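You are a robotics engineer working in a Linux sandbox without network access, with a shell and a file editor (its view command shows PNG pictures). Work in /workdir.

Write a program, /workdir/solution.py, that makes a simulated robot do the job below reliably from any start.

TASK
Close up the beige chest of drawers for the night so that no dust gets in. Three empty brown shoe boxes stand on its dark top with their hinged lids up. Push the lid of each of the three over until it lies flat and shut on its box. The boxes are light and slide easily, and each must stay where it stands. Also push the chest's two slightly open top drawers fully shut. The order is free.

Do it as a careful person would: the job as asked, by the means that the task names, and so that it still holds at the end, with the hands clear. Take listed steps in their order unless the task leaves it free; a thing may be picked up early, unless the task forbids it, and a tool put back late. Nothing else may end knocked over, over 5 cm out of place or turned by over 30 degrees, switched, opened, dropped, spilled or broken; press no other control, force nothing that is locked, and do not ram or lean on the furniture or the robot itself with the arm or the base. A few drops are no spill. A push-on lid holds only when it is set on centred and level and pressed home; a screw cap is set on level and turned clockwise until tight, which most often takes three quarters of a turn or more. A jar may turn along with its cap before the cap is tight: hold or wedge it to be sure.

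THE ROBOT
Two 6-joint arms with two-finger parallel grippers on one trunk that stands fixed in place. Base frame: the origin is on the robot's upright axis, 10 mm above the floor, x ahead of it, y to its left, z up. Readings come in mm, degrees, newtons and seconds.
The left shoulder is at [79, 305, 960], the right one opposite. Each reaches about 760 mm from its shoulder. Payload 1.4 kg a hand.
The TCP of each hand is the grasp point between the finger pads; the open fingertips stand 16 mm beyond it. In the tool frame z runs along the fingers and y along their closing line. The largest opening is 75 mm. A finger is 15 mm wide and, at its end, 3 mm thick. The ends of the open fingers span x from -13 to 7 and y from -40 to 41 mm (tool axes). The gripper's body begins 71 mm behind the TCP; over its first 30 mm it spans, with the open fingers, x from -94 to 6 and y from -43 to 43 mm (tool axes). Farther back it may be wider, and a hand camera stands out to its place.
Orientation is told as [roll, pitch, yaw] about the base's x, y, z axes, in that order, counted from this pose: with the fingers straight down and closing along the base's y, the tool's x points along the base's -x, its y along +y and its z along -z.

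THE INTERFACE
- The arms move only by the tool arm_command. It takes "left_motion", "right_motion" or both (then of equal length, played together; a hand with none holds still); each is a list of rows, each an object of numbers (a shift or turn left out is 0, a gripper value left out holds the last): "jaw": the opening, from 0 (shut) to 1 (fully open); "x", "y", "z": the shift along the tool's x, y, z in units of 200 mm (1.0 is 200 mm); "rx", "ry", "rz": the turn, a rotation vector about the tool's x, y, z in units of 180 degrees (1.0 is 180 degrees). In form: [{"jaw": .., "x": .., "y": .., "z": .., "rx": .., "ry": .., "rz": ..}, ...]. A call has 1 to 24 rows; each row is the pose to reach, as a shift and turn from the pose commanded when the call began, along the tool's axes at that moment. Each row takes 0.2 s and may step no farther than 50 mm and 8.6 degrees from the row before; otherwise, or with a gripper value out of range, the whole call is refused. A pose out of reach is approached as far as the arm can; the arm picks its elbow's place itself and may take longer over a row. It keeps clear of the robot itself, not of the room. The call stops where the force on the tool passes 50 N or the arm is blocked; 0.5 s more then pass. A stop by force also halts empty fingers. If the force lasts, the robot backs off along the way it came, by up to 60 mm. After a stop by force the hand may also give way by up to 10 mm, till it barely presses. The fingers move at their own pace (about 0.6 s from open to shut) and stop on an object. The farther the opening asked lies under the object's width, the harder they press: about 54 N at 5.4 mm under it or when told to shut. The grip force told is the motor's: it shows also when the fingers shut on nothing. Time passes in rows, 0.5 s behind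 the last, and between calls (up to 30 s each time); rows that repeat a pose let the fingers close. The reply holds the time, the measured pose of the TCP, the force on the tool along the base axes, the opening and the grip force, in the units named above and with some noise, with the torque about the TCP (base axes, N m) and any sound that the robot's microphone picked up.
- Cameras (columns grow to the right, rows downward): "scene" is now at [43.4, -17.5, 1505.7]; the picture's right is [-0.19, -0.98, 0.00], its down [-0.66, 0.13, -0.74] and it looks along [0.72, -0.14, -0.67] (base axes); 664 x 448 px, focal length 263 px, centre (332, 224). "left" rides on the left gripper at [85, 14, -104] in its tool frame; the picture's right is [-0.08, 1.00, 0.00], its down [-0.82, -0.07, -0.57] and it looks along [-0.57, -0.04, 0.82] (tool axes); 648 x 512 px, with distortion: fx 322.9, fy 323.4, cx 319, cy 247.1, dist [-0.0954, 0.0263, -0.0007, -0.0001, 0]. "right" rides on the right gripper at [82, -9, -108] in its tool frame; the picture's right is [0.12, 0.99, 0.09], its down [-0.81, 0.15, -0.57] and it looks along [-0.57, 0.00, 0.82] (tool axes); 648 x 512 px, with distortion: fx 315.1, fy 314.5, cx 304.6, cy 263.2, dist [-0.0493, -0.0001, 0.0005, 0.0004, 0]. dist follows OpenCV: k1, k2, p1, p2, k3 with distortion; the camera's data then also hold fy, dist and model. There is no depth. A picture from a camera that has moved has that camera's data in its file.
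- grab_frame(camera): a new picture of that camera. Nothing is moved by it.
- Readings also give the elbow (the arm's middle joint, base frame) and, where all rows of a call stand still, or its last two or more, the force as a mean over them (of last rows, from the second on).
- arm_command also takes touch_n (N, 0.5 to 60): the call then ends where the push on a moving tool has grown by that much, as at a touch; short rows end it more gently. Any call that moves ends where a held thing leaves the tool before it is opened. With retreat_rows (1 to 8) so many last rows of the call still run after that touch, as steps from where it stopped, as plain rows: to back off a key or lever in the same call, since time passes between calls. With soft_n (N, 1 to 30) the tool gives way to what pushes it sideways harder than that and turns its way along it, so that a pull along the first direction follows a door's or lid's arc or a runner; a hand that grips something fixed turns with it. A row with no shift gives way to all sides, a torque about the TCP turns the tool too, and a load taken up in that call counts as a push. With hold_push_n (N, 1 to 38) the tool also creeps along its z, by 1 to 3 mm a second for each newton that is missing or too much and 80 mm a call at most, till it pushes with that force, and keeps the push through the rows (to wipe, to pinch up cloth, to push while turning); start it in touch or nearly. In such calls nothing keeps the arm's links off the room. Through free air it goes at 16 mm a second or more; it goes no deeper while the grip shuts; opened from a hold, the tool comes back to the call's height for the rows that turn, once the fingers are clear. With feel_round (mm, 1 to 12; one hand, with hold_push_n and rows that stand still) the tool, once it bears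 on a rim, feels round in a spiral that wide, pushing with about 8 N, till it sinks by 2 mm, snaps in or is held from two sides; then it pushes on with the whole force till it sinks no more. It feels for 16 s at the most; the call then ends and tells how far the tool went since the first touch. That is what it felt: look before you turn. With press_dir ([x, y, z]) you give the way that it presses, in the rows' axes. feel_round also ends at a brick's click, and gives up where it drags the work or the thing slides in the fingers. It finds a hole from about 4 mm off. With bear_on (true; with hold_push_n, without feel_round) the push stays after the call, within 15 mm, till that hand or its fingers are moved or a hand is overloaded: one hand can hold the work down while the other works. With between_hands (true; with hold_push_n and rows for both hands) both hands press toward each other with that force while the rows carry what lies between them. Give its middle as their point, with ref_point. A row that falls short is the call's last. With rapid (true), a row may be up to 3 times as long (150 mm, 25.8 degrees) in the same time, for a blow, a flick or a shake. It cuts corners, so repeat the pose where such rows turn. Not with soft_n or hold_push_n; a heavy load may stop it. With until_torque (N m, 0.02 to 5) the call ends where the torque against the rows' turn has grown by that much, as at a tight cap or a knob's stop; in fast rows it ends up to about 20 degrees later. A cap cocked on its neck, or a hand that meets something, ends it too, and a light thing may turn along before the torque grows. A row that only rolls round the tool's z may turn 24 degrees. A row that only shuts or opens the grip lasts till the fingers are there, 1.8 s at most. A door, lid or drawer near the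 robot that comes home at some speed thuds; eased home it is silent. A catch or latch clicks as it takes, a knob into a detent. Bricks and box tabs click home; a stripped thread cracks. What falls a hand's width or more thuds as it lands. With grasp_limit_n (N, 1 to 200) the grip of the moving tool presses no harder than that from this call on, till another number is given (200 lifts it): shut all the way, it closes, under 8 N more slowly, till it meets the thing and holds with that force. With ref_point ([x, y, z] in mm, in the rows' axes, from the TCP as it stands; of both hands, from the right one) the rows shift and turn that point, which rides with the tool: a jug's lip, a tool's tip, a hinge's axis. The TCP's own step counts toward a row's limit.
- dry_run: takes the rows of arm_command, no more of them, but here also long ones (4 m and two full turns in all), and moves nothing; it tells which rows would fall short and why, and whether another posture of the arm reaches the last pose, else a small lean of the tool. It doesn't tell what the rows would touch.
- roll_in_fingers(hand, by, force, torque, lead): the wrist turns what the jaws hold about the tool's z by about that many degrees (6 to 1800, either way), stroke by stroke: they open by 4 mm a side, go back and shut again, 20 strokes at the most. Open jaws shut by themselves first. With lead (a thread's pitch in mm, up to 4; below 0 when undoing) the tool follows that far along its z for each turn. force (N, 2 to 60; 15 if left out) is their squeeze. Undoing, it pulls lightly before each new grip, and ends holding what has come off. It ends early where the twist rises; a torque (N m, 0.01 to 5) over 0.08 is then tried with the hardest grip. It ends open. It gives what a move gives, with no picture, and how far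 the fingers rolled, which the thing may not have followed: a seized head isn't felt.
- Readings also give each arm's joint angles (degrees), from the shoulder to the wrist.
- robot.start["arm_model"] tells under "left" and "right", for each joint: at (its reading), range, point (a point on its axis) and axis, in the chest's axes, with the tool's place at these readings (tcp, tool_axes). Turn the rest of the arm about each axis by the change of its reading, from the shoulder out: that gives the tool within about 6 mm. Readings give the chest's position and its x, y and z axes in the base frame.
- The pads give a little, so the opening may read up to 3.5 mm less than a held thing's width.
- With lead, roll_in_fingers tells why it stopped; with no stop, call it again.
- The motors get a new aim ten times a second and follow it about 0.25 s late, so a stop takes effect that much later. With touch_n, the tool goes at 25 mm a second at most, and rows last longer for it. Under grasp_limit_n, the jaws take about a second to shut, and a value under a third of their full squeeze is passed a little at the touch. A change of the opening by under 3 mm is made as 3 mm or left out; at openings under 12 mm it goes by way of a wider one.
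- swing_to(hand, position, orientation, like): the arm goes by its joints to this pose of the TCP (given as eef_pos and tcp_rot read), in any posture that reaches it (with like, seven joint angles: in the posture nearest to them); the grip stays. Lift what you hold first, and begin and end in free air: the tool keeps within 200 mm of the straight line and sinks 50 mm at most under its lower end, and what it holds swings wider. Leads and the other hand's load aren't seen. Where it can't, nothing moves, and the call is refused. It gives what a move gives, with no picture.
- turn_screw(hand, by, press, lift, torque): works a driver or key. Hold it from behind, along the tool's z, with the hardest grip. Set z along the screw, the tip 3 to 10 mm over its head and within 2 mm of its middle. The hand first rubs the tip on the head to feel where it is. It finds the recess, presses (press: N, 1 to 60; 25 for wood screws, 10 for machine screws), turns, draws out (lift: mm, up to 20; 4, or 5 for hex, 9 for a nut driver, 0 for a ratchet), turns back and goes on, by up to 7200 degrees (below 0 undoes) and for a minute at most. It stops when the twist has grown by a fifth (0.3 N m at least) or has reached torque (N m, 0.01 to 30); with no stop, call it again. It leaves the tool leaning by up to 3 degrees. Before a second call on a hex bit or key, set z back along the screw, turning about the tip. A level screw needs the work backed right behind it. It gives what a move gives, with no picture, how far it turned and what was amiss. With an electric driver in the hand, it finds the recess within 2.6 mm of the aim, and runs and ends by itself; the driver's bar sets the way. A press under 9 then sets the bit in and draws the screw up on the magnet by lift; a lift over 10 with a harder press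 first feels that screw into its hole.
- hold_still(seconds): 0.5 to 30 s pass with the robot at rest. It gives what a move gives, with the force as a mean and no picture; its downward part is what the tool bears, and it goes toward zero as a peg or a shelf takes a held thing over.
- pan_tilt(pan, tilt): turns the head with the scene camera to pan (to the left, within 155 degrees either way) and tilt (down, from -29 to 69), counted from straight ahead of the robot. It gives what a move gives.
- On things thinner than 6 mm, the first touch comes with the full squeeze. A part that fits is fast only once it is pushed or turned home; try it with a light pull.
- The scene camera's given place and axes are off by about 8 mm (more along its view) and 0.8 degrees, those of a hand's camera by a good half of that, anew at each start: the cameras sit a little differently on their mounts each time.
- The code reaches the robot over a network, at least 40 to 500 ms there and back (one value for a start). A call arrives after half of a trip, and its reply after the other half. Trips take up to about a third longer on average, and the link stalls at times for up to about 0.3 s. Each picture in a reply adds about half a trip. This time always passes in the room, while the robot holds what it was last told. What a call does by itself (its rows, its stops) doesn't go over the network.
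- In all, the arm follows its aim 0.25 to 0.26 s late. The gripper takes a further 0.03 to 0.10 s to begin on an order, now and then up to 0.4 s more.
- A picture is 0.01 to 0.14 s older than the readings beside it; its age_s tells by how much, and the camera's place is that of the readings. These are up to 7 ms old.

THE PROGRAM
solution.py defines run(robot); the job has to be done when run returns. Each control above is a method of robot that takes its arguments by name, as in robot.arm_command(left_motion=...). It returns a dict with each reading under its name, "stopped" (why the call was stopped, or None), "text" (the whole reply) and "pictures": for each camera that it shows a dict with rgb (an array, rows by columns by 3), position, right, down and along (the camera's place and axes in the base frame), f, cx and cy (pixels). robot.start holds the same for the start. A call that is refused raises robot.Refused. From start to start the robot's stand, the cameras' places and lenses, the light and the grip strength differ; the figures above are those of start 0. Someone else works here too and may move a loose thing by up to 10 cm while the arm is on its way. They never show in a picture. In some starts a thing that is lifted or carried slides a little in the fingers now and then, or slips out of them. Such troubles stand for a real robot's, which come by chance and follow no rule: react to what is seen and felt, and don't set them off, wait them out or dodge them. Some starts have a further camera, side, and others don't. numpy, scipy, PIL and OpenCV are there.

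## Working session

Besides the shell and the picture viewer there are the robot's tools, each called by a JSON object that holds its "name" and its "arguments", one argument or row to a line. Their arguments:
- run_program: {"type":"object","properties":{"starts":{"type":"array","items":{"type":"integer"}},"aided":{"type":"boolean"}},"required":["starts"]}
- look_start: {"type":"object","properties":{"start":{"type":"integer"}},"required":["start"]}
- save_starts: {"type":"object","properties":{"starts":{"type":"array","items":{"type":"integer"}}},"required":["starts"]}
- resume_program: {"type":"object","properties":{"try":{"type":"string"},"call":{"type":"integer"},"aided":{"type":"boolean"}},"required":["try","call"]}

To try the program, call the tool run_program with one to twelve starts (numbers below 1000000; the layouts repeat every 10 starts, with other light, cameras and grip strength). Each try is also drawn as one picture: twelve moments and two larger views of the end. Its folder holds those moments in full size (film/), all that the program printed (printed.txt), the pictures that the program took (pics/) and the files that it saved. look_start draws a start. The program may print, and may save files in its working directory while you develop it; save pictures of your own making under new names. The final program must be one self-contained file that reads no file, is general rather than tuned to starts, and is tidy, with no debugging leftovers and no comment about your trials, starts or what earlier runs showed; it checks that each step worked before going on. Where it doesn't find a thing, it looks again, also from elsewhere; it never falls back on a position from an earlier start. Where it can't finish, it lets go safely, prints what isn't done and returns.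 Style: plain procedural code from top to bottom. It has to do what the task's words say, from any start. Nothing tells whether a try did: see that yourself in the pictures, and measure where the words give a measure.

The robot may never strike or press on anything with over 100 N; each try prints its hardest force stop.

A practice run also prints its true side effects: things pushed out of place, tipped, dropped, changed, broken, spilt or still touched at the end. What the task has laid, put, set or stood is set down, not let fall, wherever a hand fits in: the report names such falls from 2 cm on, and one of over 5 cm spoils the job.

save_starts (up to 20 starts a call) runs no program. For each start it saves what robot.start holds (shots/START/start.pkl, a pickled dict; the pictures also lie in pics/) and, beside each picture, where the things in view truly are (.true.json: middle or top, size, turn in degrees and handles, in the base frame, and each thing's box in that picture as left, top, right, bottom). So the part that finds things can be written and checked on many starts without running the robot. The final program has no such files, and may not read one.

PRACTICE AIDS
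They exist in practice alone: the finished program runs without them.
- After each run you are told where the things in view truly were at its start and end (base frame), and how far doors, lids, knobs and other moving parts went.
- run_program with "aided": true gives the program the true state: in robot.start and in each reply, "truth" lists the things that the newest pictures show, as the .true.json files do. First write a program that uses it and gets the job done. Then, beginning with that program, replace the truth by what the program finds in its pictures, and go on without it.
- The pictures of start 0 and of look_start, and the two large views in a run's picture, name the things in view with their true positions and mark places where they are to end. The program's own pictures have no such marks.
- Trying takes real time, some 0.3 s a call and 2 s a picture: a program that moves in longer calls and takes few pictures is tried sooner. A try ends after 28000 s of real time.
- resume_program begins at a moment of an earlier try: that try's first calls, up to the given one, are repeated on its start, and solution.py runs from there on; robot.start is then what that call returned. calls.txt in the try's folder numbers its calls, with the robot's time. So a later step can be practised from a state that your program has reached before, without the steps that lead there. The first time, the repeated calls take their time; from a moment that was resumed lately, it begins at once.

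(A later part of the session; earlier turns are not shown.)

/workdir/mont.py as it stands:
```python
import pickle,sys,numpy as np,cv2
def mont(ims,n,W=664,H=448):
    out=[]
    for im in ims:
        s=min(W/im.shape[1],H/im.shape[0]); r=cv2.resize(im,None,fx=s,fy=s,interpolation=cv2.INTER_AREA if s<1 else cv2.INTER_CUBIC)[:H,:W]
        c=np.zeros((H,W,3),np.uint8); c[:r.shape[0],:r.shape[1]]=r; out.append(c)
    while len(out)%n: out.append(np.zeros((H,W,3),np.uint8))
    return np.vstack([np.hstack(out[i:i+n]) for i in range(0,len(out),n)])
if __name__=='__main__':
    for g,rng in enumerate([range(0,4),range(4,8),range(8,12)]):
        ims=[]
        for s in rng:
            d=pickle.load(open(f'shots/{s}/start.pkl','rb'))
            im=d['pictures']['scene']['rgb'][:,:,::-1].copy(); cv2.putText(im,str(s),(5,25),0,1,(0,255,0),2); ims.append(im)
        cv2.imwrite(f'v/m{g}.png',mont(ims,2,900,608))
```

```bash
cd /workdir; ls; ls dev; wc dev/*.py; cat dev/a_geom.py dev/b_model.py
```

```text
dev
k0.py
mont.py
pics
runs
shots
show.py
showlog.py
solution.py
st.py
start0
tr.py
v
a_geom.py
b_model.py
c_arm.py
d_plan.py
e_move.py
kin0.py
m1.py
m2.py
m3.py
t_plan.py
truthw.py
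x1.py
x2.py
x3.py
   40   179  1292 dev/a_geom.py
   81   503  3688 dev/b_model.py
  208  1335  9956 dev/c_arm.py
   44   286  2146 dev/d_plan.py
   59   342  2845 dev/e_move.py
   58   147  3150 dev/kin0.py
   30    67  1938 dev/m1.py
   21    68   924 dev/m2.py
   15    36   778 dev/m3.py
   19    83  1171 dev/t_plan.py
   16    58   964 dev/truthw.py
   59   160  3371 dev/x1.py
   75   211  4049 dev/x2.py
   78   208  4380 dev/x3.py
  803  3683 40652 total
import cv2
import numpy as np
from scipy.spatial.transform import Rotation

# ---------------------------------------------------------------- geometry

UP = np.array([0.0, 0.0, 1.0])


def turn(axis, degrees):
    """Rotation matrices about base axis 0, 1 or 2, one for each angle given."""
    angle = np.radians(degrees)
    i, j = (axis + 1) % 3, (axis + 2) % 3
    m = np.zeros(np.shape(angle) + (3, 3))
    m[..., axis, axis] = 1
    m[..., i, i] = m[..., j, j] = np.cos(angle)
    m[..., j, i] = np.sin(angle)
    m[..., i, j] = -np.sin(angle)
    return m


def unit(v):
    return v / np.maximum(np.linalg.norm(v, axis=-1, keepdims=True), 1e-9)


def block(origin, axes, low, high):
    """A cuboid as (middle, axes, half sizes), from two of its corners in the given frame."""
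    low, high = np.asarray(low, float), np.asarray(high, float)
    return origin + axes @ (low + high) / 2, axes, np.abs(high - low) / 2


def distance_to(solid, points):
    """Signed distance of points from a cuboid."""
    middle, axes, half = solid
    over = np.abs((points - middle) @ axes) - half
    outside = np.maximum(over, 0)
    deepest = np.maximum(np.maximum(over[..., 0], over[..., 1]), over[..., 2])
    return np.sqrt(np.einsum("...i,...i", outside, outside)) + np.minimum(deepest, 0)


# ---------------------------------------------------------------- the chest and the boxes
#
# The scene is a dict. "chest" holds x, y (on its front, between the two open drawers), yaw, the
# workplace's scale and the floor's height. "drawers" holds how far each of the two stands out.
# Each of "boxes" holds x, y, yaw, lid angle, height, size factor and the side that its lid
# falls to (1 left, -1 right). The measures below are proportions: all are multiplied by the scale.

X, Y, YAW = 0, 1, 2
SCALE, FLOOR = 3, 4
ANGLE, HEIGHT, SIZE, FALLS = 3, 4, 5, 6

CHEST_HEIGHT, CHEST_DEPTH, CHEST_LEFT, CHEST_RIGHT = 1000.0, 950.0, 506.0, -994.0
DRAWER_WIDTH, DRAWER_TOP, DRAWER_BOTTOM, DRAWER_BOARD = 488.0, -27.0, -255.0, 18.0
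HANDLE_LEVEL, HANDLE_OUT, HANDLE_HALF = -126.0, 32.0, 70.0
BOX_LENGTH, BOX_WIDTH, LID_WIDTH, FLAP = 300.0, 201.0, 205.0, 46.0


def chest_frame(chest):
    """Origin on the top's front edge; x into the chest, y to the left."""
    return np.array([chest[X], chest[Y], chest[FLOOR] + CHEST_HEIGHT * chest[SCALE]]), turn(2, chest[YAW])


def box_frames(chest, box):
    """The hinge's near end, the box's axes (along, across, up), the lid's (along, out, its back) and the scale."""
    size = chest[SCALE] * box[SIZE]
    axes = turn(2, box[YAW]) * [1, box[FALLS], 1]
    foot = np.array([box[X], box[Y], chest_frame(chest)[0][2]])
    hinge = foot + axes @ [-BOX_LENGTH / 2, -BOX_WIDTH / 2, box[HEIGHT] + 2] * size
    return hinge, axes, axes @ turn(0, box[ANGLE]), size


def box_solids(chest, box):
    """Body, lid and flap."""
    hinge, axes, lid, size = box_frames(chest, box)
    length, reach = BOX_LENGTH * size, LID_WIDTH * size
    return [block(hinge, axes, [0, 0, -(box[HEIGHT] + 2) * size], [length, BOX_WIDTH * size, -2]),
            block(hinge, lid, [0, 0, -1], [length, reach, 1]),
            block(hinge, lid, [0, reach - 2, -FLAP * size], [length, reach, 0])]


def drawer_middle(index):
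    return DRAWER_WIDTH * (0.5 - index)


def drawer_solids(chest, index, out):
    """A top drawer that stands out so far, and its handle."""
    origin, axes = chest_frame(chest)
    s = chest[SCALE]
    front = origin + axes @ [-out, drawer_middle(index) * s, 0]
    return [block(front, axes, np.array([0, -DRAWER_WIDTH / 2, DRAWER_BOTTOM]) * s,
                  np.array([400, DRAWER_WIDTH / 2, DRAWER_TOP]) * s),
            block(front, axes, np.array([-HANDLE_OUT - 6, -HANDLE_HALF, HANDLE_LEVEL - 6]) * s,
                  np.array([0, HANDLE_HALF, HANDLE_LEVEL + 6]) * s)]


def chest_solid(chest):
    return block(*chest_frame(chest), np.array([0, CHEST_RIGHT, -CHEST_HEIGHT]) * chest[SCALE],
                 np.array([CHEST_DEPTH, CHEST_LEFT, 0]) * chest[SCALE])


def clutter_solids(scene):
    """The room over the top beside and behind the boxes, where other things may stand."""
    origin, axes = chest_frame(scene["chest"])
    s = scene["chest"][SCALE]
    across = [(np.r_[box[:2], 0] - origin) @ axes[:, 1] for box in scene["boxes"]]
    beside = min(across, default=CHEST_LEFT + 200) - BOX_WIDTH / 2 * s - 45
    return [block(origin, axes, [20, CHEST_RIGHT * s, 0], [CHEST_DEPTH * s, beside, 290 * s]),
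            block(origin, axes, [390 * s, CHEST_RIGHT * s, 0], [CHEST_DEPTH * s, CHEST_LEFT * s, 290 * s])]


def scene_solids(scene, boxes=True, without_drawer=None):
    chest = scene["chest"]
    solids = [chest_solid(chest)] + clutter_solids(scene)
    for index, out in enumerate([*scene["drawers"], 0]):
        if index != without_drawer:
            solids += drawer_solids(chest, index, out)
    if boxes:
        solids += [solid for box in scene["boxes"] for solid in box_solids(chest, box)]
    return solids
```

```bash
cd /workdir; cat dev/c_arm.py dev/d_plan.py dev/e_move.py
```

```text
# ---------------------------------------------------------------- the arms

SIDE = {"left": 1, "right": -1}
FINGERS_DOWN = np.diag([-1.0, 1.0, -1.0])
FINGERS_AHEAD = turn(1, 90.0)
UPPER_ARM = 264.0
FOREARM = np.array([245.0, 0.0, 60.0])
WRIST_LINK = 74.0
WRIST_TO_TCP = np.array([44.0, 0.0, 166.3])
JOINT_LOW = np.array([-140.0, -88.0, 2.0, -88.0, -88.0, -118.0])
JOINT_HIGH = np.array([140.0, 118.0, 175.0, 88.0, 88.0, 118.0])
STRAIGHTEST_ELBOW = 30.0
TIP = np.array([-3.0, 0.0, 10.0])
TIP_RADIUS = 7.0

# Balls (x, y, z, radius in the tool frame) that cover the shut fingers, and the hand with its camera.
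FINGER_BALLS = np.array([[*TIP, TIP_RADIUS], [-6, 0, -8, 10], [-10, 0, -28, 15], [-28, 0, -32, 12],
                         [-16, 0, -52, 23], [-45, 0, -56, 22]])
HAND_BALLS = np.array([[-72, 0, -72, 22], [-18, 24, -88, 28], [-18, -24, -88, 28], [-70, 24, -88, 28],
                       [-70, -24, -88, 28], [-44, 0, -125, 34], [-80, 0, -115, 24], [-44, 0, -166, 38],
                       [15, 0, -125, 15], [50, 0, -122, 17], [93, 0, -118, 26]])
TOOL_BALLS = np.vstack([FINGER_BALLS, HAND_BALLS])
BALL_RADII = np.r_[TOOL_BALLS[:, 3], 44, 44, 38, 38, 38, 48, 38, 38, 38]
FINGERS = slice(0, len(FINGER_BALLS))
TOOL = slice(0, len(TOOL_BALLS))
BEHIND_FINGERS = slice(len(FINGER_BALLS), None)
TRUNK = [block(np.zeros(3), np.eye(3), [-70, -410, 850], [152, 410, 893]),
         block(np.zeros(3), np.eye(3), [-70, -28, 890], [-12, 28, 1500]),
         block(np.zeros(3), np.eye(3), [-130, -110, 1440], [70, 110, 1620])]


def shoulder_axis(hand):
    return np.array([60.0, 300.0 * SIDE[hand], 960.0])


def rest_joints(hand):
    """The arm turned out to its side, clear of the work and of the head camera's view."""
    return np.array([88.0 * SIDE[hand], -10.0, 105.0, 70.0, 0.0, 0.0])


def forward(hand, q):
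    """TCP, tool axes and the middles of the arm's balls, for joint angles q (..., 6)."""
    q = np.moveaxis(np.asarray(q, float), -1, 0)
    axes = turn(2, q[0])
    shoulder = shoulder_axis(hand) + axes[..., 0] * 20
    axes = axes @ turn(1, q[1])
    elbow = shoulder + axes[..., 2] * UPPER_ARM
    axes = axes @ turn(1, q[2] - 90)
    forearm = [elbow + axes @ [x, 0, 55] for x in (180, 115, 50)]
    bend = elbow + axes @ FOREARM
    axes = axes @ turn(1, q[3])
    wrist = bend + axes[..., 0] * WRIST_LINK
    links = [wrist + axes[..., 2] * 55, bend, *forearm]
    links += [shoulder + (elbow - shoulder) * t for t in (1, 0.75, 0.5, 0.25)]
    axes = axes @ turn(2, q[4]) @ turn(0, q[5]) @ FINGERS_AHEAD
    tcp = wrist + axes @ WRIST_TO_TCP
    tool = tcp[..., None, :] + TOOL_BALLS[:, :3] @ np.swapaxes(axes, -1, -2)
    return tcp, axes, np.concatenate([tool, np.stack(links, -2)], -2)


def inverse(hand, tcp, axes):
    """Elbow-up joint angles for TCP poses. A pose out of reach gives a straight elbow."""
    wrist = tcp - axes @ WRIST_TO_TCP - shoulder_axis(hand)
    swing = np.arctan2(wrist[..., 1], wrist[..., 0])
    m = turn(2, -np.degrees(swing)) @ axes @ FINGERS_AHEAD.T
    pitch = np.arctan2(-m[..., 2, 0], m[..., 0, 0])
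    out = np.hypot(wrist[..., 0], wrist[..., 1]) - 20 - WRIST_LINK * np.cos(pitch)
    high = wrist[..., 2] + WRIST_LINK * np.sin(pitch)
    a, b, c = UPPER_ARM, np.linalg.norm(FOREARM), np.hypot(out, high)
    lift = np.arctan2(out, high) - np.arccos(np.clip((a * a + c * c - b * b) / (2 * a * c), -1, 1))
    elbow = np.arccos(np.clip((c * c - a * a - b * b) / (2 * a * b), -1, 1)) + np.arctan2(FOREARM[2], FOREARM[0])
    return np.degrees(np.stack([swing, lift, elbow, pitch - lift - elbow + np.pi / 2,
                                np.arcsin(np.clip(m[..., 1, 0], -1, 1)),
                                np.arctan2(-m[..., 1, 2], m[..., 1, 1])], -1))


def joint_room(q):
    """Degrees left to the nearest joint end, to a stretched elbow or to the wrist lying over the shoulder."""
    lift, fore, pitch = np.radians([q[..., 1], q[..., 1] + q[..., 2] - 90, q[..., 1:4].sum(-1) - 90])
    wrist_out = (20 + UPPER_ARM * np.sin(lift) + FOREARM[0] * np.cos(fore) + FOREARM[2] * np.sin(fore)
                 + WRIST_LINK * np.cos(pitch))
    ends = np.minimum(q - JOINT_LOW, JOINT_HIGH - q).min(-1)
    return np.minimum(ends, np.minimum(q[..., 2] - STRAIGHTEST_ELBOW, (wrist_out - 70) / 4))


def room_to(solids, balls, part=slice(None)):
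    """The least gap between that part of the arm and any of the solids."""
    room = np.full(balls.shape[:-2], 1000.0)
    for solid in solids:
        room = np.minimum(room, (distance_to(solid, balls[..., part, :]) - BALL_RADII[part]).min(-1))
    return room


def room_to_self(hand, balls):
    """The least gap to the robot's own body and to the space behind its back."""
    foot = block(shoulder_axis(hand), np.eye(3), [-42, -42, -70], [48, 42, 35])
    apart = np.linalg.norm(balls[..., TOOL, None, :] - balls[..., None, -3:, :], axis=-1)
    upper_arm = (apart - BALL_RADII[TOOL, None] - BALL_RADII[-3:]).min((-1, -2))
    behind = (balls[..., 0] - BALL_RADII).min(-1) + 215
    return np.min([room_to(TRUNK, balls, slice(0, -1)), room_to([foot], balls, TOOL), upper_arm, behind], 0)


def joint_line(a, b, step):
    count = int(np.abs(b - a).max() / step) + 1
    return a + (b - a) * np.linspace(0, 1, count + 1)[:, None]


def plan_way(hand, start, goal, solids):
    """Joint waypoints from start to goal that keep clear of the solids, or None."""
    def room(q):
        balls = forward(hand, q)[2]
        return np.min([room_to(solids, balls), room_to_self(hand, balls) + 20, joint_room(q) * 10], 0)

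    start_room, goal_room = room(start), room(goal)

    def free(a, b):
        q = joint_line(a, b, 2.0)
        wanted = np.minimum(start_room - 3 + 0.5 * np.abs(q - start).max(-1),
                            goal_room - 3 + 0.5 * np.abs(q - goal).max(-1))
        return (room(q) >= np.minimum(wanted, 40)).all()

    if free(start, goal):
        return [start, goal]
    random = np.random.default_rng(0)
    nodes = start + (goal - start) * random.random((3000, 1))
    nodes += random.normal(size=nodes.shape) * random.uniform(5, 45, (3000, 1))
    nodes = nodes[room(nodes) > 40][:500]
    nodes = nodes[np.argsort(np.linalg.norm(nodes - start, axis=1) + np.linalg.norm(nodes - goal, axis=1))]
    from_start, to_goal = [], []
    for node in nodes:
        first, last = free(start, node), free(node, goal)
        if first and last:
            return [start, node, goal]
        if first or last:
            (from_start if first else to_goal).append(node)
    for a in from_start[:30]:
        for b in to_goal[:30]:
            if free(a, b):
                return [start, a, b, goal]
    return None


# Hand attitudes that a stroke may use: yaw, downward pitch and roll from fingers straight ahead.
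ATTITUDES = np.stack(np.meshgrid(np.arange(-70.0, 71, 10), np.arange(-20.0, 61, 8), np.arange(-100.0, 101, 20),
                                 indexing="ij"), -1)
ATTITUDE_AXES = turn(2, ATTITUDES[..., 0]) @ turn(1, ATTITUDES[..., 1]) @ turn(0, ATTITUDES[..., 2]) @ FINGERS_AHEAD


def shortfall(value, wanted, least):
    """0 where value is as large as wanted, 1 at the least allowed, infinite below that."""
    return np.where(value < least, np.inf, (np.maximum(wanted - value, 0) / (wanted - least)) ** 2)


def attitude_costs(hand, station):
    """How poorly each attitude suits one station of a stroke.

    A station holds the fingertip's place (tip), solids to keep well clear of (avoid), solids that only
    the fingers may come close to (near) and, for a firm push, its direction (push).
    """
    q = inverse(hand, station["tip"] - ATTITUDE_AXES @ TIP, ATTITUDE_AXES)
    cost = shortfall(joint_room(q), 25, 5)
    ok = np.isfinite(cost)
    _, axes, balls = forward(hand, q[ok])
    tip_room = min(room_to(station["near"], station["tip"][None], slice(0, 1)), 4)
    more = (shortfall(room_to_self(hand, balls), 35, 10)
            + shortfall(room_to(station["avoid"], balls), 40, 10)
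            + 2 * shortfall(room_to(station["near"], balls, BEHIND_FINGERS), 30, 8)
            + shortfall(room_to(station["near"], balls, slice(1, FINGERS.stop)) - tip_room, 0, -12))
    if "push" in station:
        lever = np.cross(station["tip"] - balls[:, len(TOOL_BALLS) + 1], station["push"])
        more += (np.linalg.norm(lever, axis=-1) / 150) ** 2
    cost[ok] += more
    return cost + 0.05 * (ATTITUDES[..., 2] / 100) ** 2


def plan_stroke(hand, stations):
    """The best run of attitudes along the stations, as (cost, TCP poses); the cost is infinite if none fits."""
    grid = ATTITUDES.shape[:3]
    shifts = np.array(list(np.ndindex(3, 3, 3))) - 1
    total, came_from = attitude_costs(hand, stations[0]), []
    for station in stations[1:]:
        if not np.isfinite(total).any():
            break
        padded = np.pad(total, 1, constant_values=np.inf)
        options = np.array([padded[tuple(slice(1 + d, 1 + d + n) for d, n in zip(shift, grid))]
                            + np.abs(shift) @ [0.15, 0.1, 0.3] for shift in shifts])
        came_from.append(options.argmin(0))
        total = options.min(0) + attitude_costs(hand, station)
    if not np.isfinite(total).any():
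        return np.inf, None
    cells = [np.unravel_index(total.argmin(), grid)]
    for choice in reversed(came_from):
        cells.insert(0, tuple(cells[0] + shifts[choice[cells[0]]]))
    return total.min(), [(s["tip"] - ATTITUDE_AXES[c] @ TIP, ATTITUDE_AXES[c]) for s, c in zip(stations, cells)]


JOINT_STIFFNESS = np.array([80.0, 80.0, 80.0, 12.0, 12.0, 10.0])


def pressing(hand, pose, force):
    """The pose to command so that the soft arm, with its fingertip held up at `pose`, presses with this force."""
    q = inverse(hand, *pose)
    tcp, axes, _ = forward(hand, q + np.vstack([np.zeros(6), 0.01 * np.eye(6)]))
    tip = tcp + axes @ TIP
    torque = (tip[1:] - tip[0]) @ force / np.radians(0.01) / 1000
    return forward(hand, q + np.degrees(torque / JOINT_STIFFNESS))[:2]


# ---------------------------------------------------------------- planning the pushes

def with_angle(box, angle):
    box = box.copy()
    box[ANGLE] = angle
    return box


def lid_stations(scene, index, depth, below=24, shrink=45):
    """The fingertip's way to shut one lid, touching it `depth` from its near end.

    The way spirals in towards the hinge, so that the finger's rub presses the box onto the top.
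    """
    chest, box = scene["chest"], scene["boxes"][index]
    hinge, axes, lid, size = box_frames(chest, box)
    avoid = scene_solids(scene, boxes=False)
    others = [solid for i, other in enumerate(scene["boxes"]) if i != index for solid in box_solids(chest, other)]
    radius = LID_WIDTH * size - below
    touch = hinge + lid @ [depth, radius, 0]
    gap = min([distance_to(solid, touch) for solid in others], default=100)
    behind = min(gap / 2, 26)
    near = others + box_solids(chest, box)
    stations = [{"tip": hinge + lid @ [along, radius, behind], "avoid": avoid, "near": near}
                for along in (-55, depth / 2, depth)]
    count = int(box[ANGLE] / 18) + 1
    for angle in np.linspace(box[ANGLE], 0, count + 1):
        moved = with_angle(box, angle)
        out = radius - shrink * (box[ANGLE] - angle) / 90
        stations.append({"tip": hinge + box_frames(chest, moved)[2] @ [depth, out, TIP_RADIUS + 1],
                         "avoid": avoid, "near": others + box_solids(chest, moved)})
    stations.append({**stations[-1], "tip": stations[-1]["tip"] + 55 * UP})
    return stations


def drawer_stations(scene, index, aside):
    """The fingertip's way to push a drawer shut, above its handle and so far aside from its middle."""
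    chest, out = scene["chest"], scene["drawers"][index]
    origin, axes = chest_frame(chest)
    spot = origin + axes @ [0, drawer_middle(index) + aside, -70] * chest[SCALE]
    body, *avoid = scene_solids(scene, without_drawer=index)
    return [{"tip": spot - axes[:, 0] * (ahead + TIP_RADIUS), "avoid": avoid, "push": axes[:, 0],
             "near": [body] + drawer_solids(chest, index, min(ahead, out))} for ahead in (out + 35, out, out / 2, 0)]


# ---------------------------------------------------------------- moving
#
# `rig` holds the robot, its newest reply ("reading") and the pose last commanded to each hand ("aim").

def read_pose(reading, hand):
    axes = Rotation.from_euler("xyz", reading[hand + "_tcp_rot"], degrees=True).as_matrix() @ FINGERS_DOWN
    return np.array(reading[hand + "_eef_pos"], float), axes


def pose_line(a, b, step):
    """Poses from a (left out) to b, at most `step` mm and a few degrees apart."""
    twist = Rotation.from_matrix(a[1].T @ b[1]).as_rotvec()
    count = int(max(np.linalg.norm(b[0] - a[0]) / step, np.degrees(np.linalg.norm(twist)) / 7)) + 1
    return [(a[0] + (b[0] - a[0]) * t, a[1] @ Rotation.from_rotvec(twist * t).as_matrix())
            for t in np.arange(1, count + 1) / count]


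def move(rig, hand, poses, step=40, gap=None, **options):
    """Lead the hand through the poses, `step` mm a row, while its fingers go to `gap`. False if it was stopped."""
    path = [rig["aim"][hand]]
    for pose in poses:
        path += pose_line(path[-1], pose, step)
    gaps = np.linspace(rig["gap"][hand], rig["gap"][hand] if gap is None else gap, len(path))
    rig["gap"][hand] = gaps[-1]
    for first in range(1, len(path), 24):
        place, axes = rig["aim"][hand]
        part = path[first:first + 24]
        rows = [np.r_[(p - place) @ axes / 200, Rotation.from_matrix(axes.T @ r).as_rotvec() / np.pi, g / 75]
                for (p, r), g in zip(part, gaps[first:])]
        rows = [dict(zip(("x", "y", "z", "rx", "ry", "rz", "jaw"), row.tolist())) for row in rows]
        rig["reading"] = rig["robot"].arm_command(**{hand + "_motion": rows}, **options)
        if rig["reading"]["stopped"]:
            rig["aim"][hand] = read_pose(rig["reading"], hand)
            return False
        rig["aim"][hand] = part[-1]
    return True


def travel(rig, hand, goal, solids):
    """Go round the solids to these joint angles. False if there is no way or the hand did not get there."""
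    way = plan_way(hand, inverse(hand, *rig["aim"][hand]), goal, solids)
    if way is None:
        return False
    q = np.vstack([joint_line(a, b, 5.0)[1:] for a, b in zip(way, way[1:])])
    tcp, axes, _ = forward(hand, q)
    arrived = move(rig, hand, list(zip(tcp, axes)))
    return arrived and np.linalg.norm(read_pose(rig["reading"], hand)[0] - tcp[-1]) < 20


def settle(rig, hand):
    """Command the present aim once more as an absolute pose, so that later relative rows start from a known one."""
    place, axes = rig["aim"][hand]
    angles = Rotation.from_matrix(axes @ FINGERS_DOWN).as_euler("xyz", degrees=True)
    try:
        rig["reading"] = rig["robot"].swing_to(hand=hand, position=place.tolist(), orientation=angles.tolist())
    except rig["robot"].Refused:
        rig["aim"][hand] = read_pose(rig["reading"], hand)
```

```bash
cd /workdir; cat dev/truthw.py dev/x1.py dev/x3.py; cat tr.py show.py showlog.py; ls runs; cat shots/0/pics/*scene*.true.json | head -c 5000
```

```text
def true_world(T):
    d=[[t for t in T if n+' column first' in t['name']][0] for n in ('first','second')]
    h1,h2=[np.array(x['handles'][0]) for x in d]
    u=-unit(np.array(d[0]['axis']))
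    for _ in range(2):
        v=unit(h1-h2+np.array(d[0]['centre'])-d[1]['centre']+2*u*(d[0]['now']-d[1]['now']));u=np.array([v[1],-v[0],0])
    s=d[0]['shut_open'][1]/420
    o=(h1+h2)/2+u*((d[0]['now']+d[1]['now'])/2+HANDLE_OUT*s)
    L=[[t for t in T if n in t['name']][0] for n in ('five','six','seven')]
    top=np.mean([L[0]['pivot'][2]-110*s,L[2]['pivot'][2]-126*s])
    w={'chest':np.array([o[0],o[1],np.degrees(np.arctan2(u[1],u[0])),s,top-1000*s]),'drawers':np.array([x['now'] for x in d]),'boxes':[]}
    for l,sg,H in zip(L,(1,1,-1),(108,108,124)):
        a=unit(np.array(l['axis']))*sg
        c=np.array(l['pivot'])+np.cross(UP,a)*sg*100.5*s
        w['boxes'].append(np.array([c[0],c[1],np.degrees(np.arctan2(a[1],a[0])),l['now'],H,1.0,sg]))
    return w
import pickle
np.set_printoptions(precision=1,suppress=True,linewidth=170)
LOG=[];TT={}
def upd(r):
    t=r['truth'];t=t['things'] if isinstance(t,dict) else t
    for x in t: TT[x['name']]=x
    return list(TT.values())
def snap(rig,cam,tag):
    r=rig['robot'].grab_frame(camera=cam)
    LOG.append({'tag':tag,'cam':cam,'pic':r['pictures'][cam],'truth':upd(r),'reading':{k:v for k,v in rig['reading'].items() if k not in('pictures','truth')},'aim':dict(rig['aim'])})
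    pickle.dump(LOG,open('log.pkl','wb'))
def joints(r,h):
    j=r[h+'_joint angles'];s=SIDE[h]
    return np.array([-s*j[0],j[1],j[3],j[4],s*(j[5]-90),-s*j[6]])
def snd(r): return [(k,v) for k,v in r.items() if 'sound' in k or 'heard' in k]
def run(robot):
    rig={'robot':robot,'reading':robot.start,'aim':{h:read_pose(robot.start,h) for h in SIDE}}
    upd(robot.start)
    for h in SIDE:
        assert travel(rig,h,rest_joints(h),[]); settle(rig,h)
    snap(rig,'scene','first')
    w=true_world(list(TT.values()))
    o,A=chest_frame(w['chest']);c=o+A@[60,0,40]-[-40,0,1530]
    rig['reading']=robot.pan_tilt(pan=np.degrees(np.arctan2(c[1],c[0]))*.8,tilt=np.degrees(np.arctan2(-c[2],np.hypot(*c[:2]))))
    snap(rig,'scene','aimed')
    for i in range(2):
        c=[(*plan_stroke(h,drawer_stations(w,i,a)),h,a) for h in SIDE for a in (0,-90,90,-180,180)]
        for cost,P,h,a in sorted(c,key=lambda x:x[0]+abs(x[3])/200):
            if plan_way(h,rest_joints(h),inverse(h,*P[0]),scene_solids(w)): break
        print('D',i,h,a,travel(rig,h,inverse(h,*P[0]),scene_solids(w)))
        snap(rig,h,f'dpre{i}')
        for k,p in enumerate(P[1:]+[(P[-1][0]+A[:,0]*e,P[-1][1]) for e in (12,24,36)]):
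            ok=move(rig,h,[p],8);r=rig['reading'];t=true_world(upd(r))
            print('  d',t['drawers'][i],r[h+'_contact_force'],read_pose(r,h)[0]-p[0],joints(r,h)-inverse(h,*p),snd(r),r['stopped'])
            LOG.append({'tag':'dpush','hand':h,'out':t['drawers'][i],'aim':p,'reading':{k:v for k,v in r.items() if k not in('pictures','truth')}})
            if not ok or np.linalg.norm(r[h+'_contact_force'])>35: break
        move(rig,h,P[::-1],25)
        w['drawers']=true_world(upd(rig['reading']))['drawers']
        snap(rig,h,f'dpost{i}')
        assert travel(rig,h,rest_joints(h),scene_solids(w)); settle(rig,h)
        snap(rig,'scene',f'd{i}')
        w['drawers']=true_world(list(TT.values()))['drawers']
    for i in (0,2,1):
        c=[(*plan_stroke(h,lid_stations(w,i,40,35)),h) for h in SIDE]
        cost,P,h=min(c,key=lambda x:x[0])
        print('L',i,h,round(cost,1),travel(rig,h,inverse(h,*P[0]),scene_solids(w)))
        snap(rig,h,f'lpre{i}')
        b0=w['boxes'][i]
        move(rig,h,P[1:3],15)
        print('  in',true_world(upd(rig['reading']))['boxes'][i][:4]-b0[:4])
        move(rig,h,P[3:-1],12)
        print('  arc',true_world(upd(rig['reading']))['boxes'][i][:4]-[*b0[:3],0],snd(rig['reading']))
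        move(rig,h,[(P[-2][0]-22*UP,P[-2][1])],6);r=rig['reading']
        print('  press',true_world(upd(r))['boxes'][i][:4]-[*b0[:3],0],r[h+'_contact_force'],read_pose(r,h)[0]-rig['aim'][h][0],snd(r))
        move(rig,h,P[-1:],20)
        w['boxes']=true_world(upd(rig['reading']))['boxes']
        assert travel(rig,h,rest_joints(h),scene_solids(w)); settle(rig,h)
        snap(rig,'scene',f'l{i}')
        w['boxes']=true_world(list(TT.values()))['boxes']

def fork(w,i,angle,depth,r,beta,back=0,lead=0):
    box=with_angle(w['boxes'][i],angle)
    hinge,axes,lid,size=box_frames(w['chest'],box)
    tl=axes@turn(0,angle-lead)
    z=tl@[np.cos(np.radians(beta)),-np.sin(np.radians(beta)),0];x=tl@[-np.sin(np.radians(beta)),-np.cos(np.radians(beta)),0]
    R=np.stack([x,np.cross(z,x),z],1)
    return hinge+lid@[depth-45,r,back]-R@[-12,0,16-45],R
def run(robot):
    rig={'robot':robot,'reading':robot.start,'gap':{h:0 for h in SIDE},'aim':{h:read_pose(robot.start,h) for h in SIDE}}
    upd(robot.start)
    for h in SIDE:
        assert travel(rig,h,rest_joints(h),[]); settle(rig,h)
    snap(rig,'scene','first')
    w=true_world(list(TT.values()))
    o,A=chest_frame(w['chest']);c=o+A@[60,0,40]-[-40,0,1530]
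    rig['reading']=robot.pan_tilt(pan=np.degrees(np.arctan2(c[1],c[0]))*.8,tilt=np.degrees(np.arctan2(-c[2],np.hypot(*c[:2]))))
    snap(rig,'scene','aimed')
    for i in range(2 if DRAWERS else 0):
        c=[(*plan_stroke(h,drawer_stations(w,i,a)),h,a) for h in SIDE for a in (0,-90,90,-180,180)]
        for cost,P,h,a in sorted(c,key=lambda x:x[0]+abs(x[3])/200):
            if plan_way(h,rest_joints(h),inverse(h,*P[0]),scene_solids(w)): break
        travel(rig,h,inverse(h,*P[0]),scene_solids(w))
        move(rig,h,[pressing(h,p,A[:,0]*f) for p,f in zip(P[1:],(3,8,8))],10)
        out=[]
        for f in (16,24):
            ok=move(rig,h,[pressing(h,P[-1],A[:,0]*f)],8);r=rig['reading'];t=true_world(upd(r))
            out.append(f"{t['drawers'][i]:.0f}mm {-A[:,0]@r[h+'_contact_force']:.0f}N {(read_pose(r,h)[0]-P[-1][0])@A}")
        print('D',i,h,a,*out)
        move(rig,h,P[::-1],25)
        w['drawers']=true_world(upd(rig['reading']))['drawers']
        assert travel(rig,h,rest_joints(h),scene_solids(w)); settle(rig,h)
        snap(rig,'scene',f'd{i}')
    for i in (0,2,1):
        b0=w['boxes'][i];a0=b0[3];hinge,axes,lid,size=box_frames(w['chest'],b0)
        C=[]
        for h in SIDE:
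            for beta in (0,-10,-20):
                q=np.array([inverse(h,*fork(w,i,a,d,115,beta)) for a,d in [(a0,-50),(a0,45),(60,45),(25,45),(36,-50)]])
                C.append((min(joint_room(q).min(),room_to_self(h,forward(h,q)[2]).min(),25)+beta/5,h,beta))
        room,h,beta=max(C)
        F=lambda a,d=45,back=0,lead=0: fork(w,i,a,d,115,beta,back,lead)
        def tb(): return true_world(upd(rig['reading']))['boxes'][i][:4]-[*b0[:3],0]
        print('L',i,h,beta,round(room),a0)
        assert travel(rig,h,inverse(h,*F(a0,-50,-10)),scene_solids(w))
        move(rig,h,[F(a0,-50,-10)],gap=54)
        snap(rig,h,f'lpre{i}')
        move(rig,h,[F(a0,45,-10)],12);a=tb()
        move(rig,h,[F(a0)],1.5,gap=9)
        print('  in',a,'closed',tb(),rig['reading'][h+'_finger_gap'])
        for a in (a0-10,60,36):
            move(rig,h,[F(x,lead=9) for x in np.linspace({60:a0-10,36:60}.get(a,a0),a,6)],8)
            print('  ',round(a),tb(),end='')
        if PLAY and i==0:
            for l in (14,19,9,0,-9,-14,-19,0,9):
                move(rig,h,[F(36,lead=l)]);print('\n lead',l,tb(),end='')
        move(rig,h,[F(36)]*2,gap=24)
        move(rig,h,[F(36,-50)],15);print(' out',tb());snap(rig,h,f'lout{i}')
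        if i==2: snap(rig,'scene',f'lmid{i}')
        move(rig,h,[F(36,-50)],gap=0)
        w['boxes']=true_world(upd(rig['reading']))['boxes'];box=w['boxes'][i]
        avoid = scene_solids(w, boxes=False)
        others = [solid for k, other in enumerate(w["boxes"]) if k != i for solid in box_solids(w['chest'], other)]
        def st(angle,along,out,back):
            m=with_angle(box,angle);f=box_frames(w['chest'], m)
            return {"tip": f[0] + f[2] @ [along, out, back],"avoid": avoid, "near": others + box_solids(w['chest'], m)}
        S=[st(box[3],60,140,50)]+[st(a,60,140,8) for a in np.linspace(box[3],0,4)]+[st(0,60,140,60)]
        cost,P=plan_stroke(h,S)
        if P and travel(rig,h,inverse(h,*P[0]),scene_solids(w)):
            move(rig,h,P[1:-1]+[pressing(h,P[-2],-6*UP)],8);r=rig['reading']
            print('  press',round(cost,1),tb(),(read_pose(r,h)[0]-P[-2][0])@axes)
            move(rig,h,P[-2:],20)
        w['boxes']=true_world(upd(rig['reading']))['boxes']
        assert travel(rig,h,rest_joints(h),scene_solids(w)); settle(rig,h)
        snap(rig,'scene',f'l{i}')
        w['boxes']=true_world(list(TT.values()))['boxes']
DRAWERS=True
PLAY=False
import json,glob,pickle,sys,numpy as np
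def things(s):
    T={}
    for f in glob.glob(f'shots/{s}/pics/*.true.json'):
        for t in json.load(open(f))['things']:
            T[(t['name'],tuple(t['centre']))]=t
    return list(T.values())
if __name__=='__main__':
  for s in map(int,sys.argv[1:]):
    d=pickle.load(open(f'shots/{s}/start.pkl','rb'))
    print('==',s,d['head pan, tilt'],d['pictures']['scene']['f'],d['left_eef_pos'],d['right_eef_pos'])
    for t in sorted(things(s),key=lambda t:(t.get('moves','z'),-t['centre'][1])):
        n=t['name']
        I=lambda v:[int(x) for x in v]
        if n=='insole':continue
        if t.get('moves')=='turns': print(' lid',n[12:17],I(t['pivot']),'ax',round(np.degrees(np.arctan2(t['axis'][1],t['axis'][0]))),t['now'])
        elif t.get('moves'): print(' dr',n[13:20],I(t['handles'][0]),round(np.degrees(np.arctan2(-t['axis'][1],-t['axis'][0]))),t['now'])
        else: print('  ',n,I(t['centre']),I(t['size']),t['yaw'],t['foot_top_z'][0])
import sys,glob,cv2
from mont import mont
n=int(sys.argv[1]);W=int(sys.argv[2]);fs=sys.argv[3:]
ims=[]
for f in fs:
    im=cv2.imread(f); cv2.putText(im,f.split('/')[1]+'/'+f.split('/')[-1][:-4],(5,18),0,.6,(0,255,0),1); ims.append(im)
H=int(W*max(i.shape[0]/i.shape[1] for i in ims))
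cv2.imwrite('v/a.png',mont(ims,n,W,H))
import sys,pickle,cv2,re
from mont import mont
n=int(sys.argv[1]);W=int(sys.argv[2]);pat=sys.argv[3]
ims=[]
for f in sys.argv[4:]:
  for e in pickle.load(open(f+'/log.pkl','rb')):
    if 'pic' in e and re.search(pat,e['tag']):
        im=e['pic']['rgb'][:,:,::-1].copy()
        if e['cam']!='scene': im=im[::-1,::-1].copy()
        cv2.putText(im,f.split('_')[-1]+' '+e['tag'],(5,22),0,.8,(0,255,0),2); ims.append(im)
H=int(W*max(i.shape[0]/i.shape[1] for i in ims))
cv2.imwrite('v/a.png',mont(ims,n,W,H))
004_start8
005_start8
006_start8
007_start2
007_start8
008_start2
009_start2
010_start0
010_start11
010_start13
010_start15
010_start4
010_start6
010_start7
010_start9
{"time_s": 0.0, "things": [{"name": "size thirty-five praia box lid", "centre": [591.0, 78.0, 1219.0], "handles": [[600.0, 108.0, 1302.0]], "moves": "turns", "axis": [0.97, -0.26, 0.0], "pivot": [588.0, 64.0, 1100.0], "now": 85.2, "shut_open": [0.0, 165.0], "box": [175, 95, 276, 247]}, {"name": "size thirty-seven praia box lid", "centre": [546.0, -271.0, 1235.0], "handles": [[545.0, -291.0, 1322.0]], "moves": "turns", "axis": [-1.0, 0.05, 0.0], "pivot": [546.0, -274.0, 1116.0], "now": 93.0, "shut_open": [0.0, 165.0], "box": [385, 85, 470, 233]}, {"name": "size thirty-six praia box lid", "centre": [575.0, -218.0, 1219.0], "handles": [[575.0, -194.0, 1305.0]], "moves": "turns", "axis": [1.0, -0.01, 0.0], "pivot": [575.0, -222.0, 1100.0], "now": 90.1, "shut_open": [0.0, 165.0], "box": [347, 91, 415, 232]}, {"name": "insole chest second column first drawer", "centre": [547.0, -360.0, 820.0], "handles": [[287.0, -329.0, 864.0]], "moves": "slides", "axis": [-0.99, 0.12, 0.0], "now": 60.0, "shut_open": [0.0, 420.0], "box": [339, 274, 545, 348]}, {"name": "insole chest first column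 first drawer", "centre": [605.0, 125.0, 820.0], "handles": [[345.0, 156.0, 864.0]], "moves": "slides", "axis": [-0.99, 0.12, 0.0], "now": 60.0, "shut_open": [0.0, 420.0], "box": [119, 285, 340, 360]}, {"name": "soda crystals tub", "centre": [447.0, -615.0, 1053.0], "size": [104.0, 104.0, 125.0], "yaw": -8.0, "tilt": 0, "foot_top_z": [990.0, 1115.0], "box": [503, 199, 541, 244]}, {"name": "lid", "centre": [447.0, -615.0, 1114.0], "size": [112.0, 112.0, 10.0], "yaw": -8.0, "tilt": 0, "foot_top_z": [1109.0, 1119.0], "box": [520, 187, 542, 211]}, {"name": "shoe box", "centre": [541.0, -374.0, 1052.0], "size": [300.0, 201.0, 124.0], "yaw": -3.0, "tilt": 0, "foot_top_z": [990.0, 1114.0], "box": [393, 159, 508, 270]}, {"name": "insole", "centre": [512.0, -476.0, 765.0], "size": [236.0, 87.0, 6.0], "yaw": 176.0, "tilt": 0, "foot_top_z": [762.0, 768.0], "box": [429, 278, 462, 295]}, {"name": "shoe box", "centre": [614.0, 161.0, 1044.0], "size": [300.0, 201.0, 108.0], "yaw": 165.0, "tilt": 0, "foot_top_z": [990.0, 1098.0], "box": [149, 172, 280, 278]}, {"name": "insole", "centre": [526.0, -357.0, 765.0], "size": [229.0, 85.0, 6.0], "yaw": 174.0, "tilt": 0, "foot_top_z": [762.0, 768.0], "box": [395, 280, 425, 297]}, {"name": "insole", "centre": [598.0, 246.0, 765.0], "size": [223.0, 83.0, 6.0], "yaw": 174.0, "tilt": 0, "foot_top_z": [762.0, 768.0], "box": [206, 291, 233, 309]}]}
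```

```bash
cd /workdir; python showlog.py 2 900 '^aimed$' runs/010_start0 runs/010_start11 runs/010_start13 runs/010_start4
```

```text
(no output)
```

View /workdir/v/a.png

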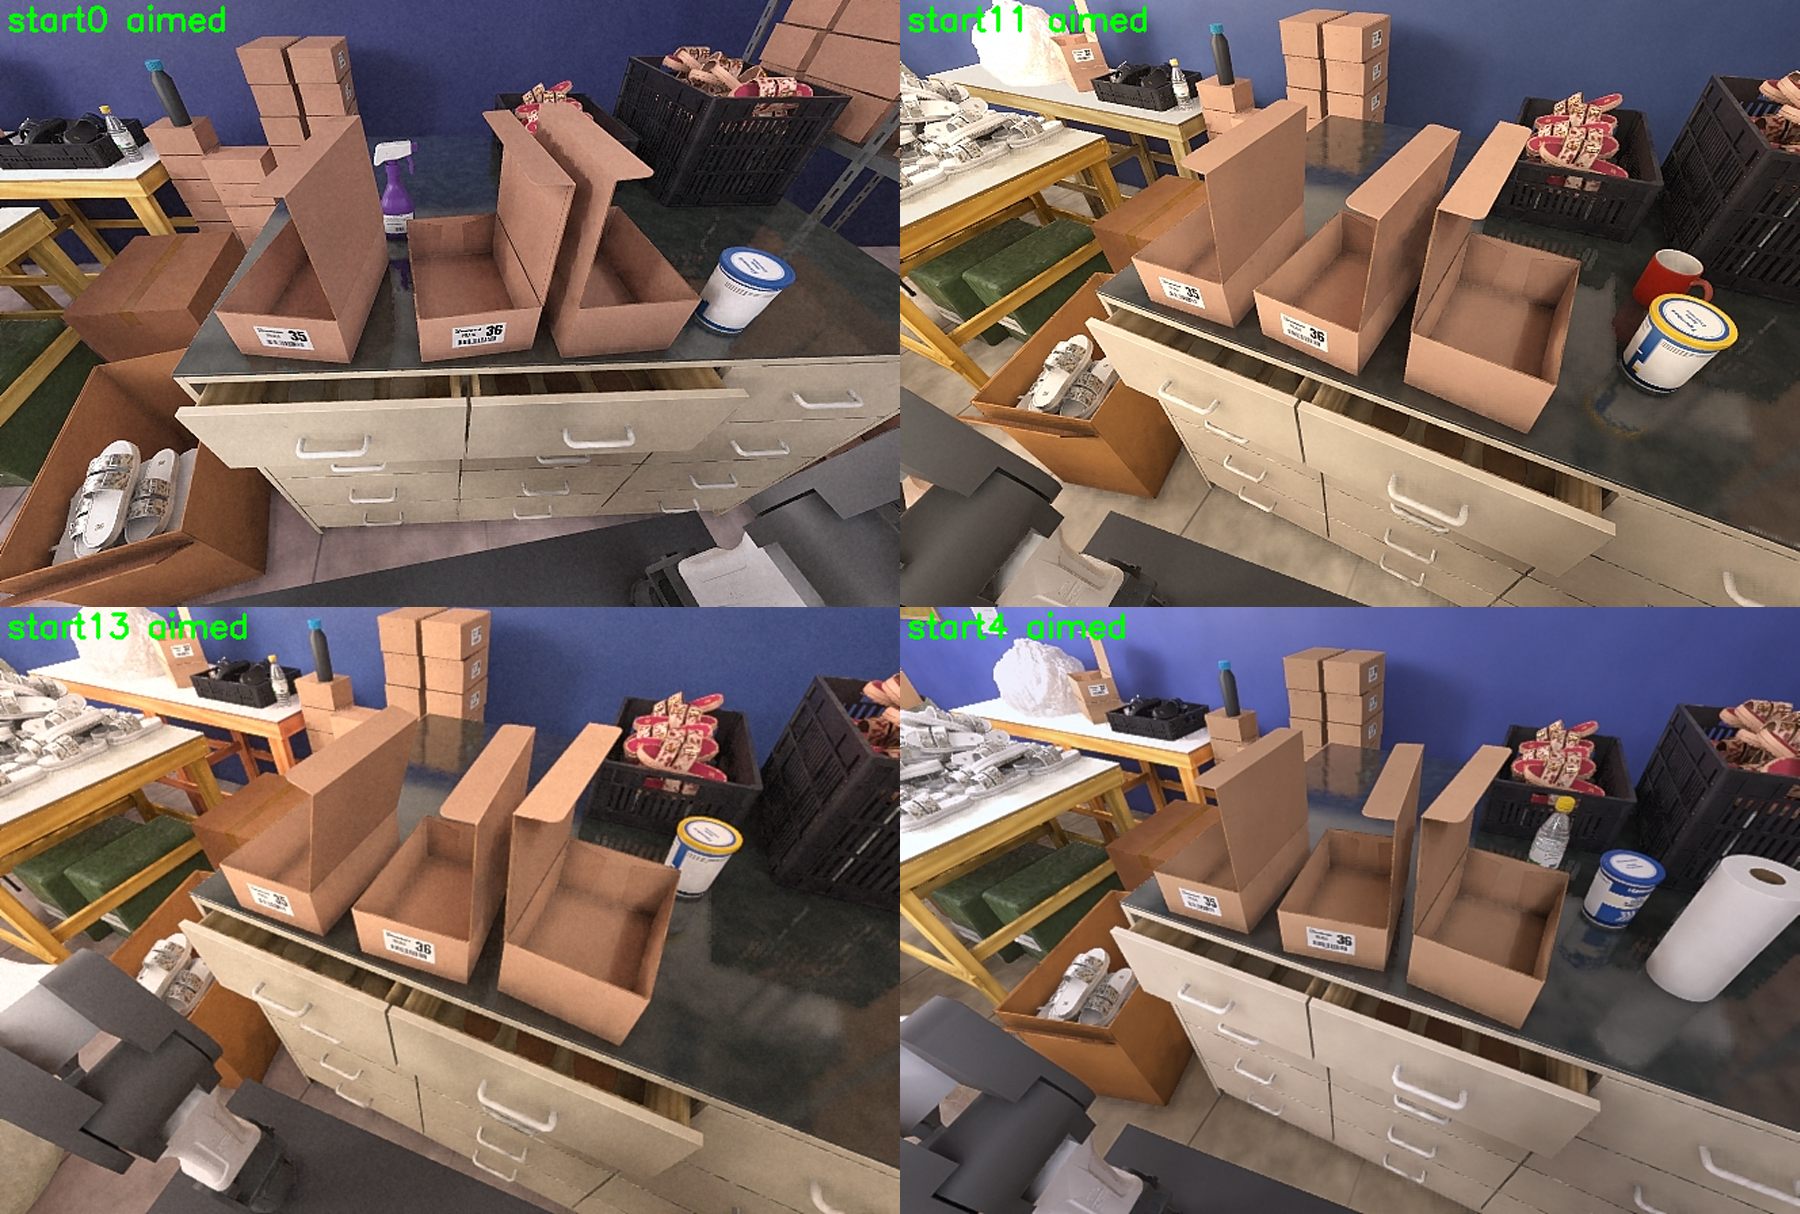

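```bash
cd /workdir; python showlog.py 3 600 '^lpre' runs/010_start0 runs/010_start11 runs/010_start6
```

```text
(no output)
```

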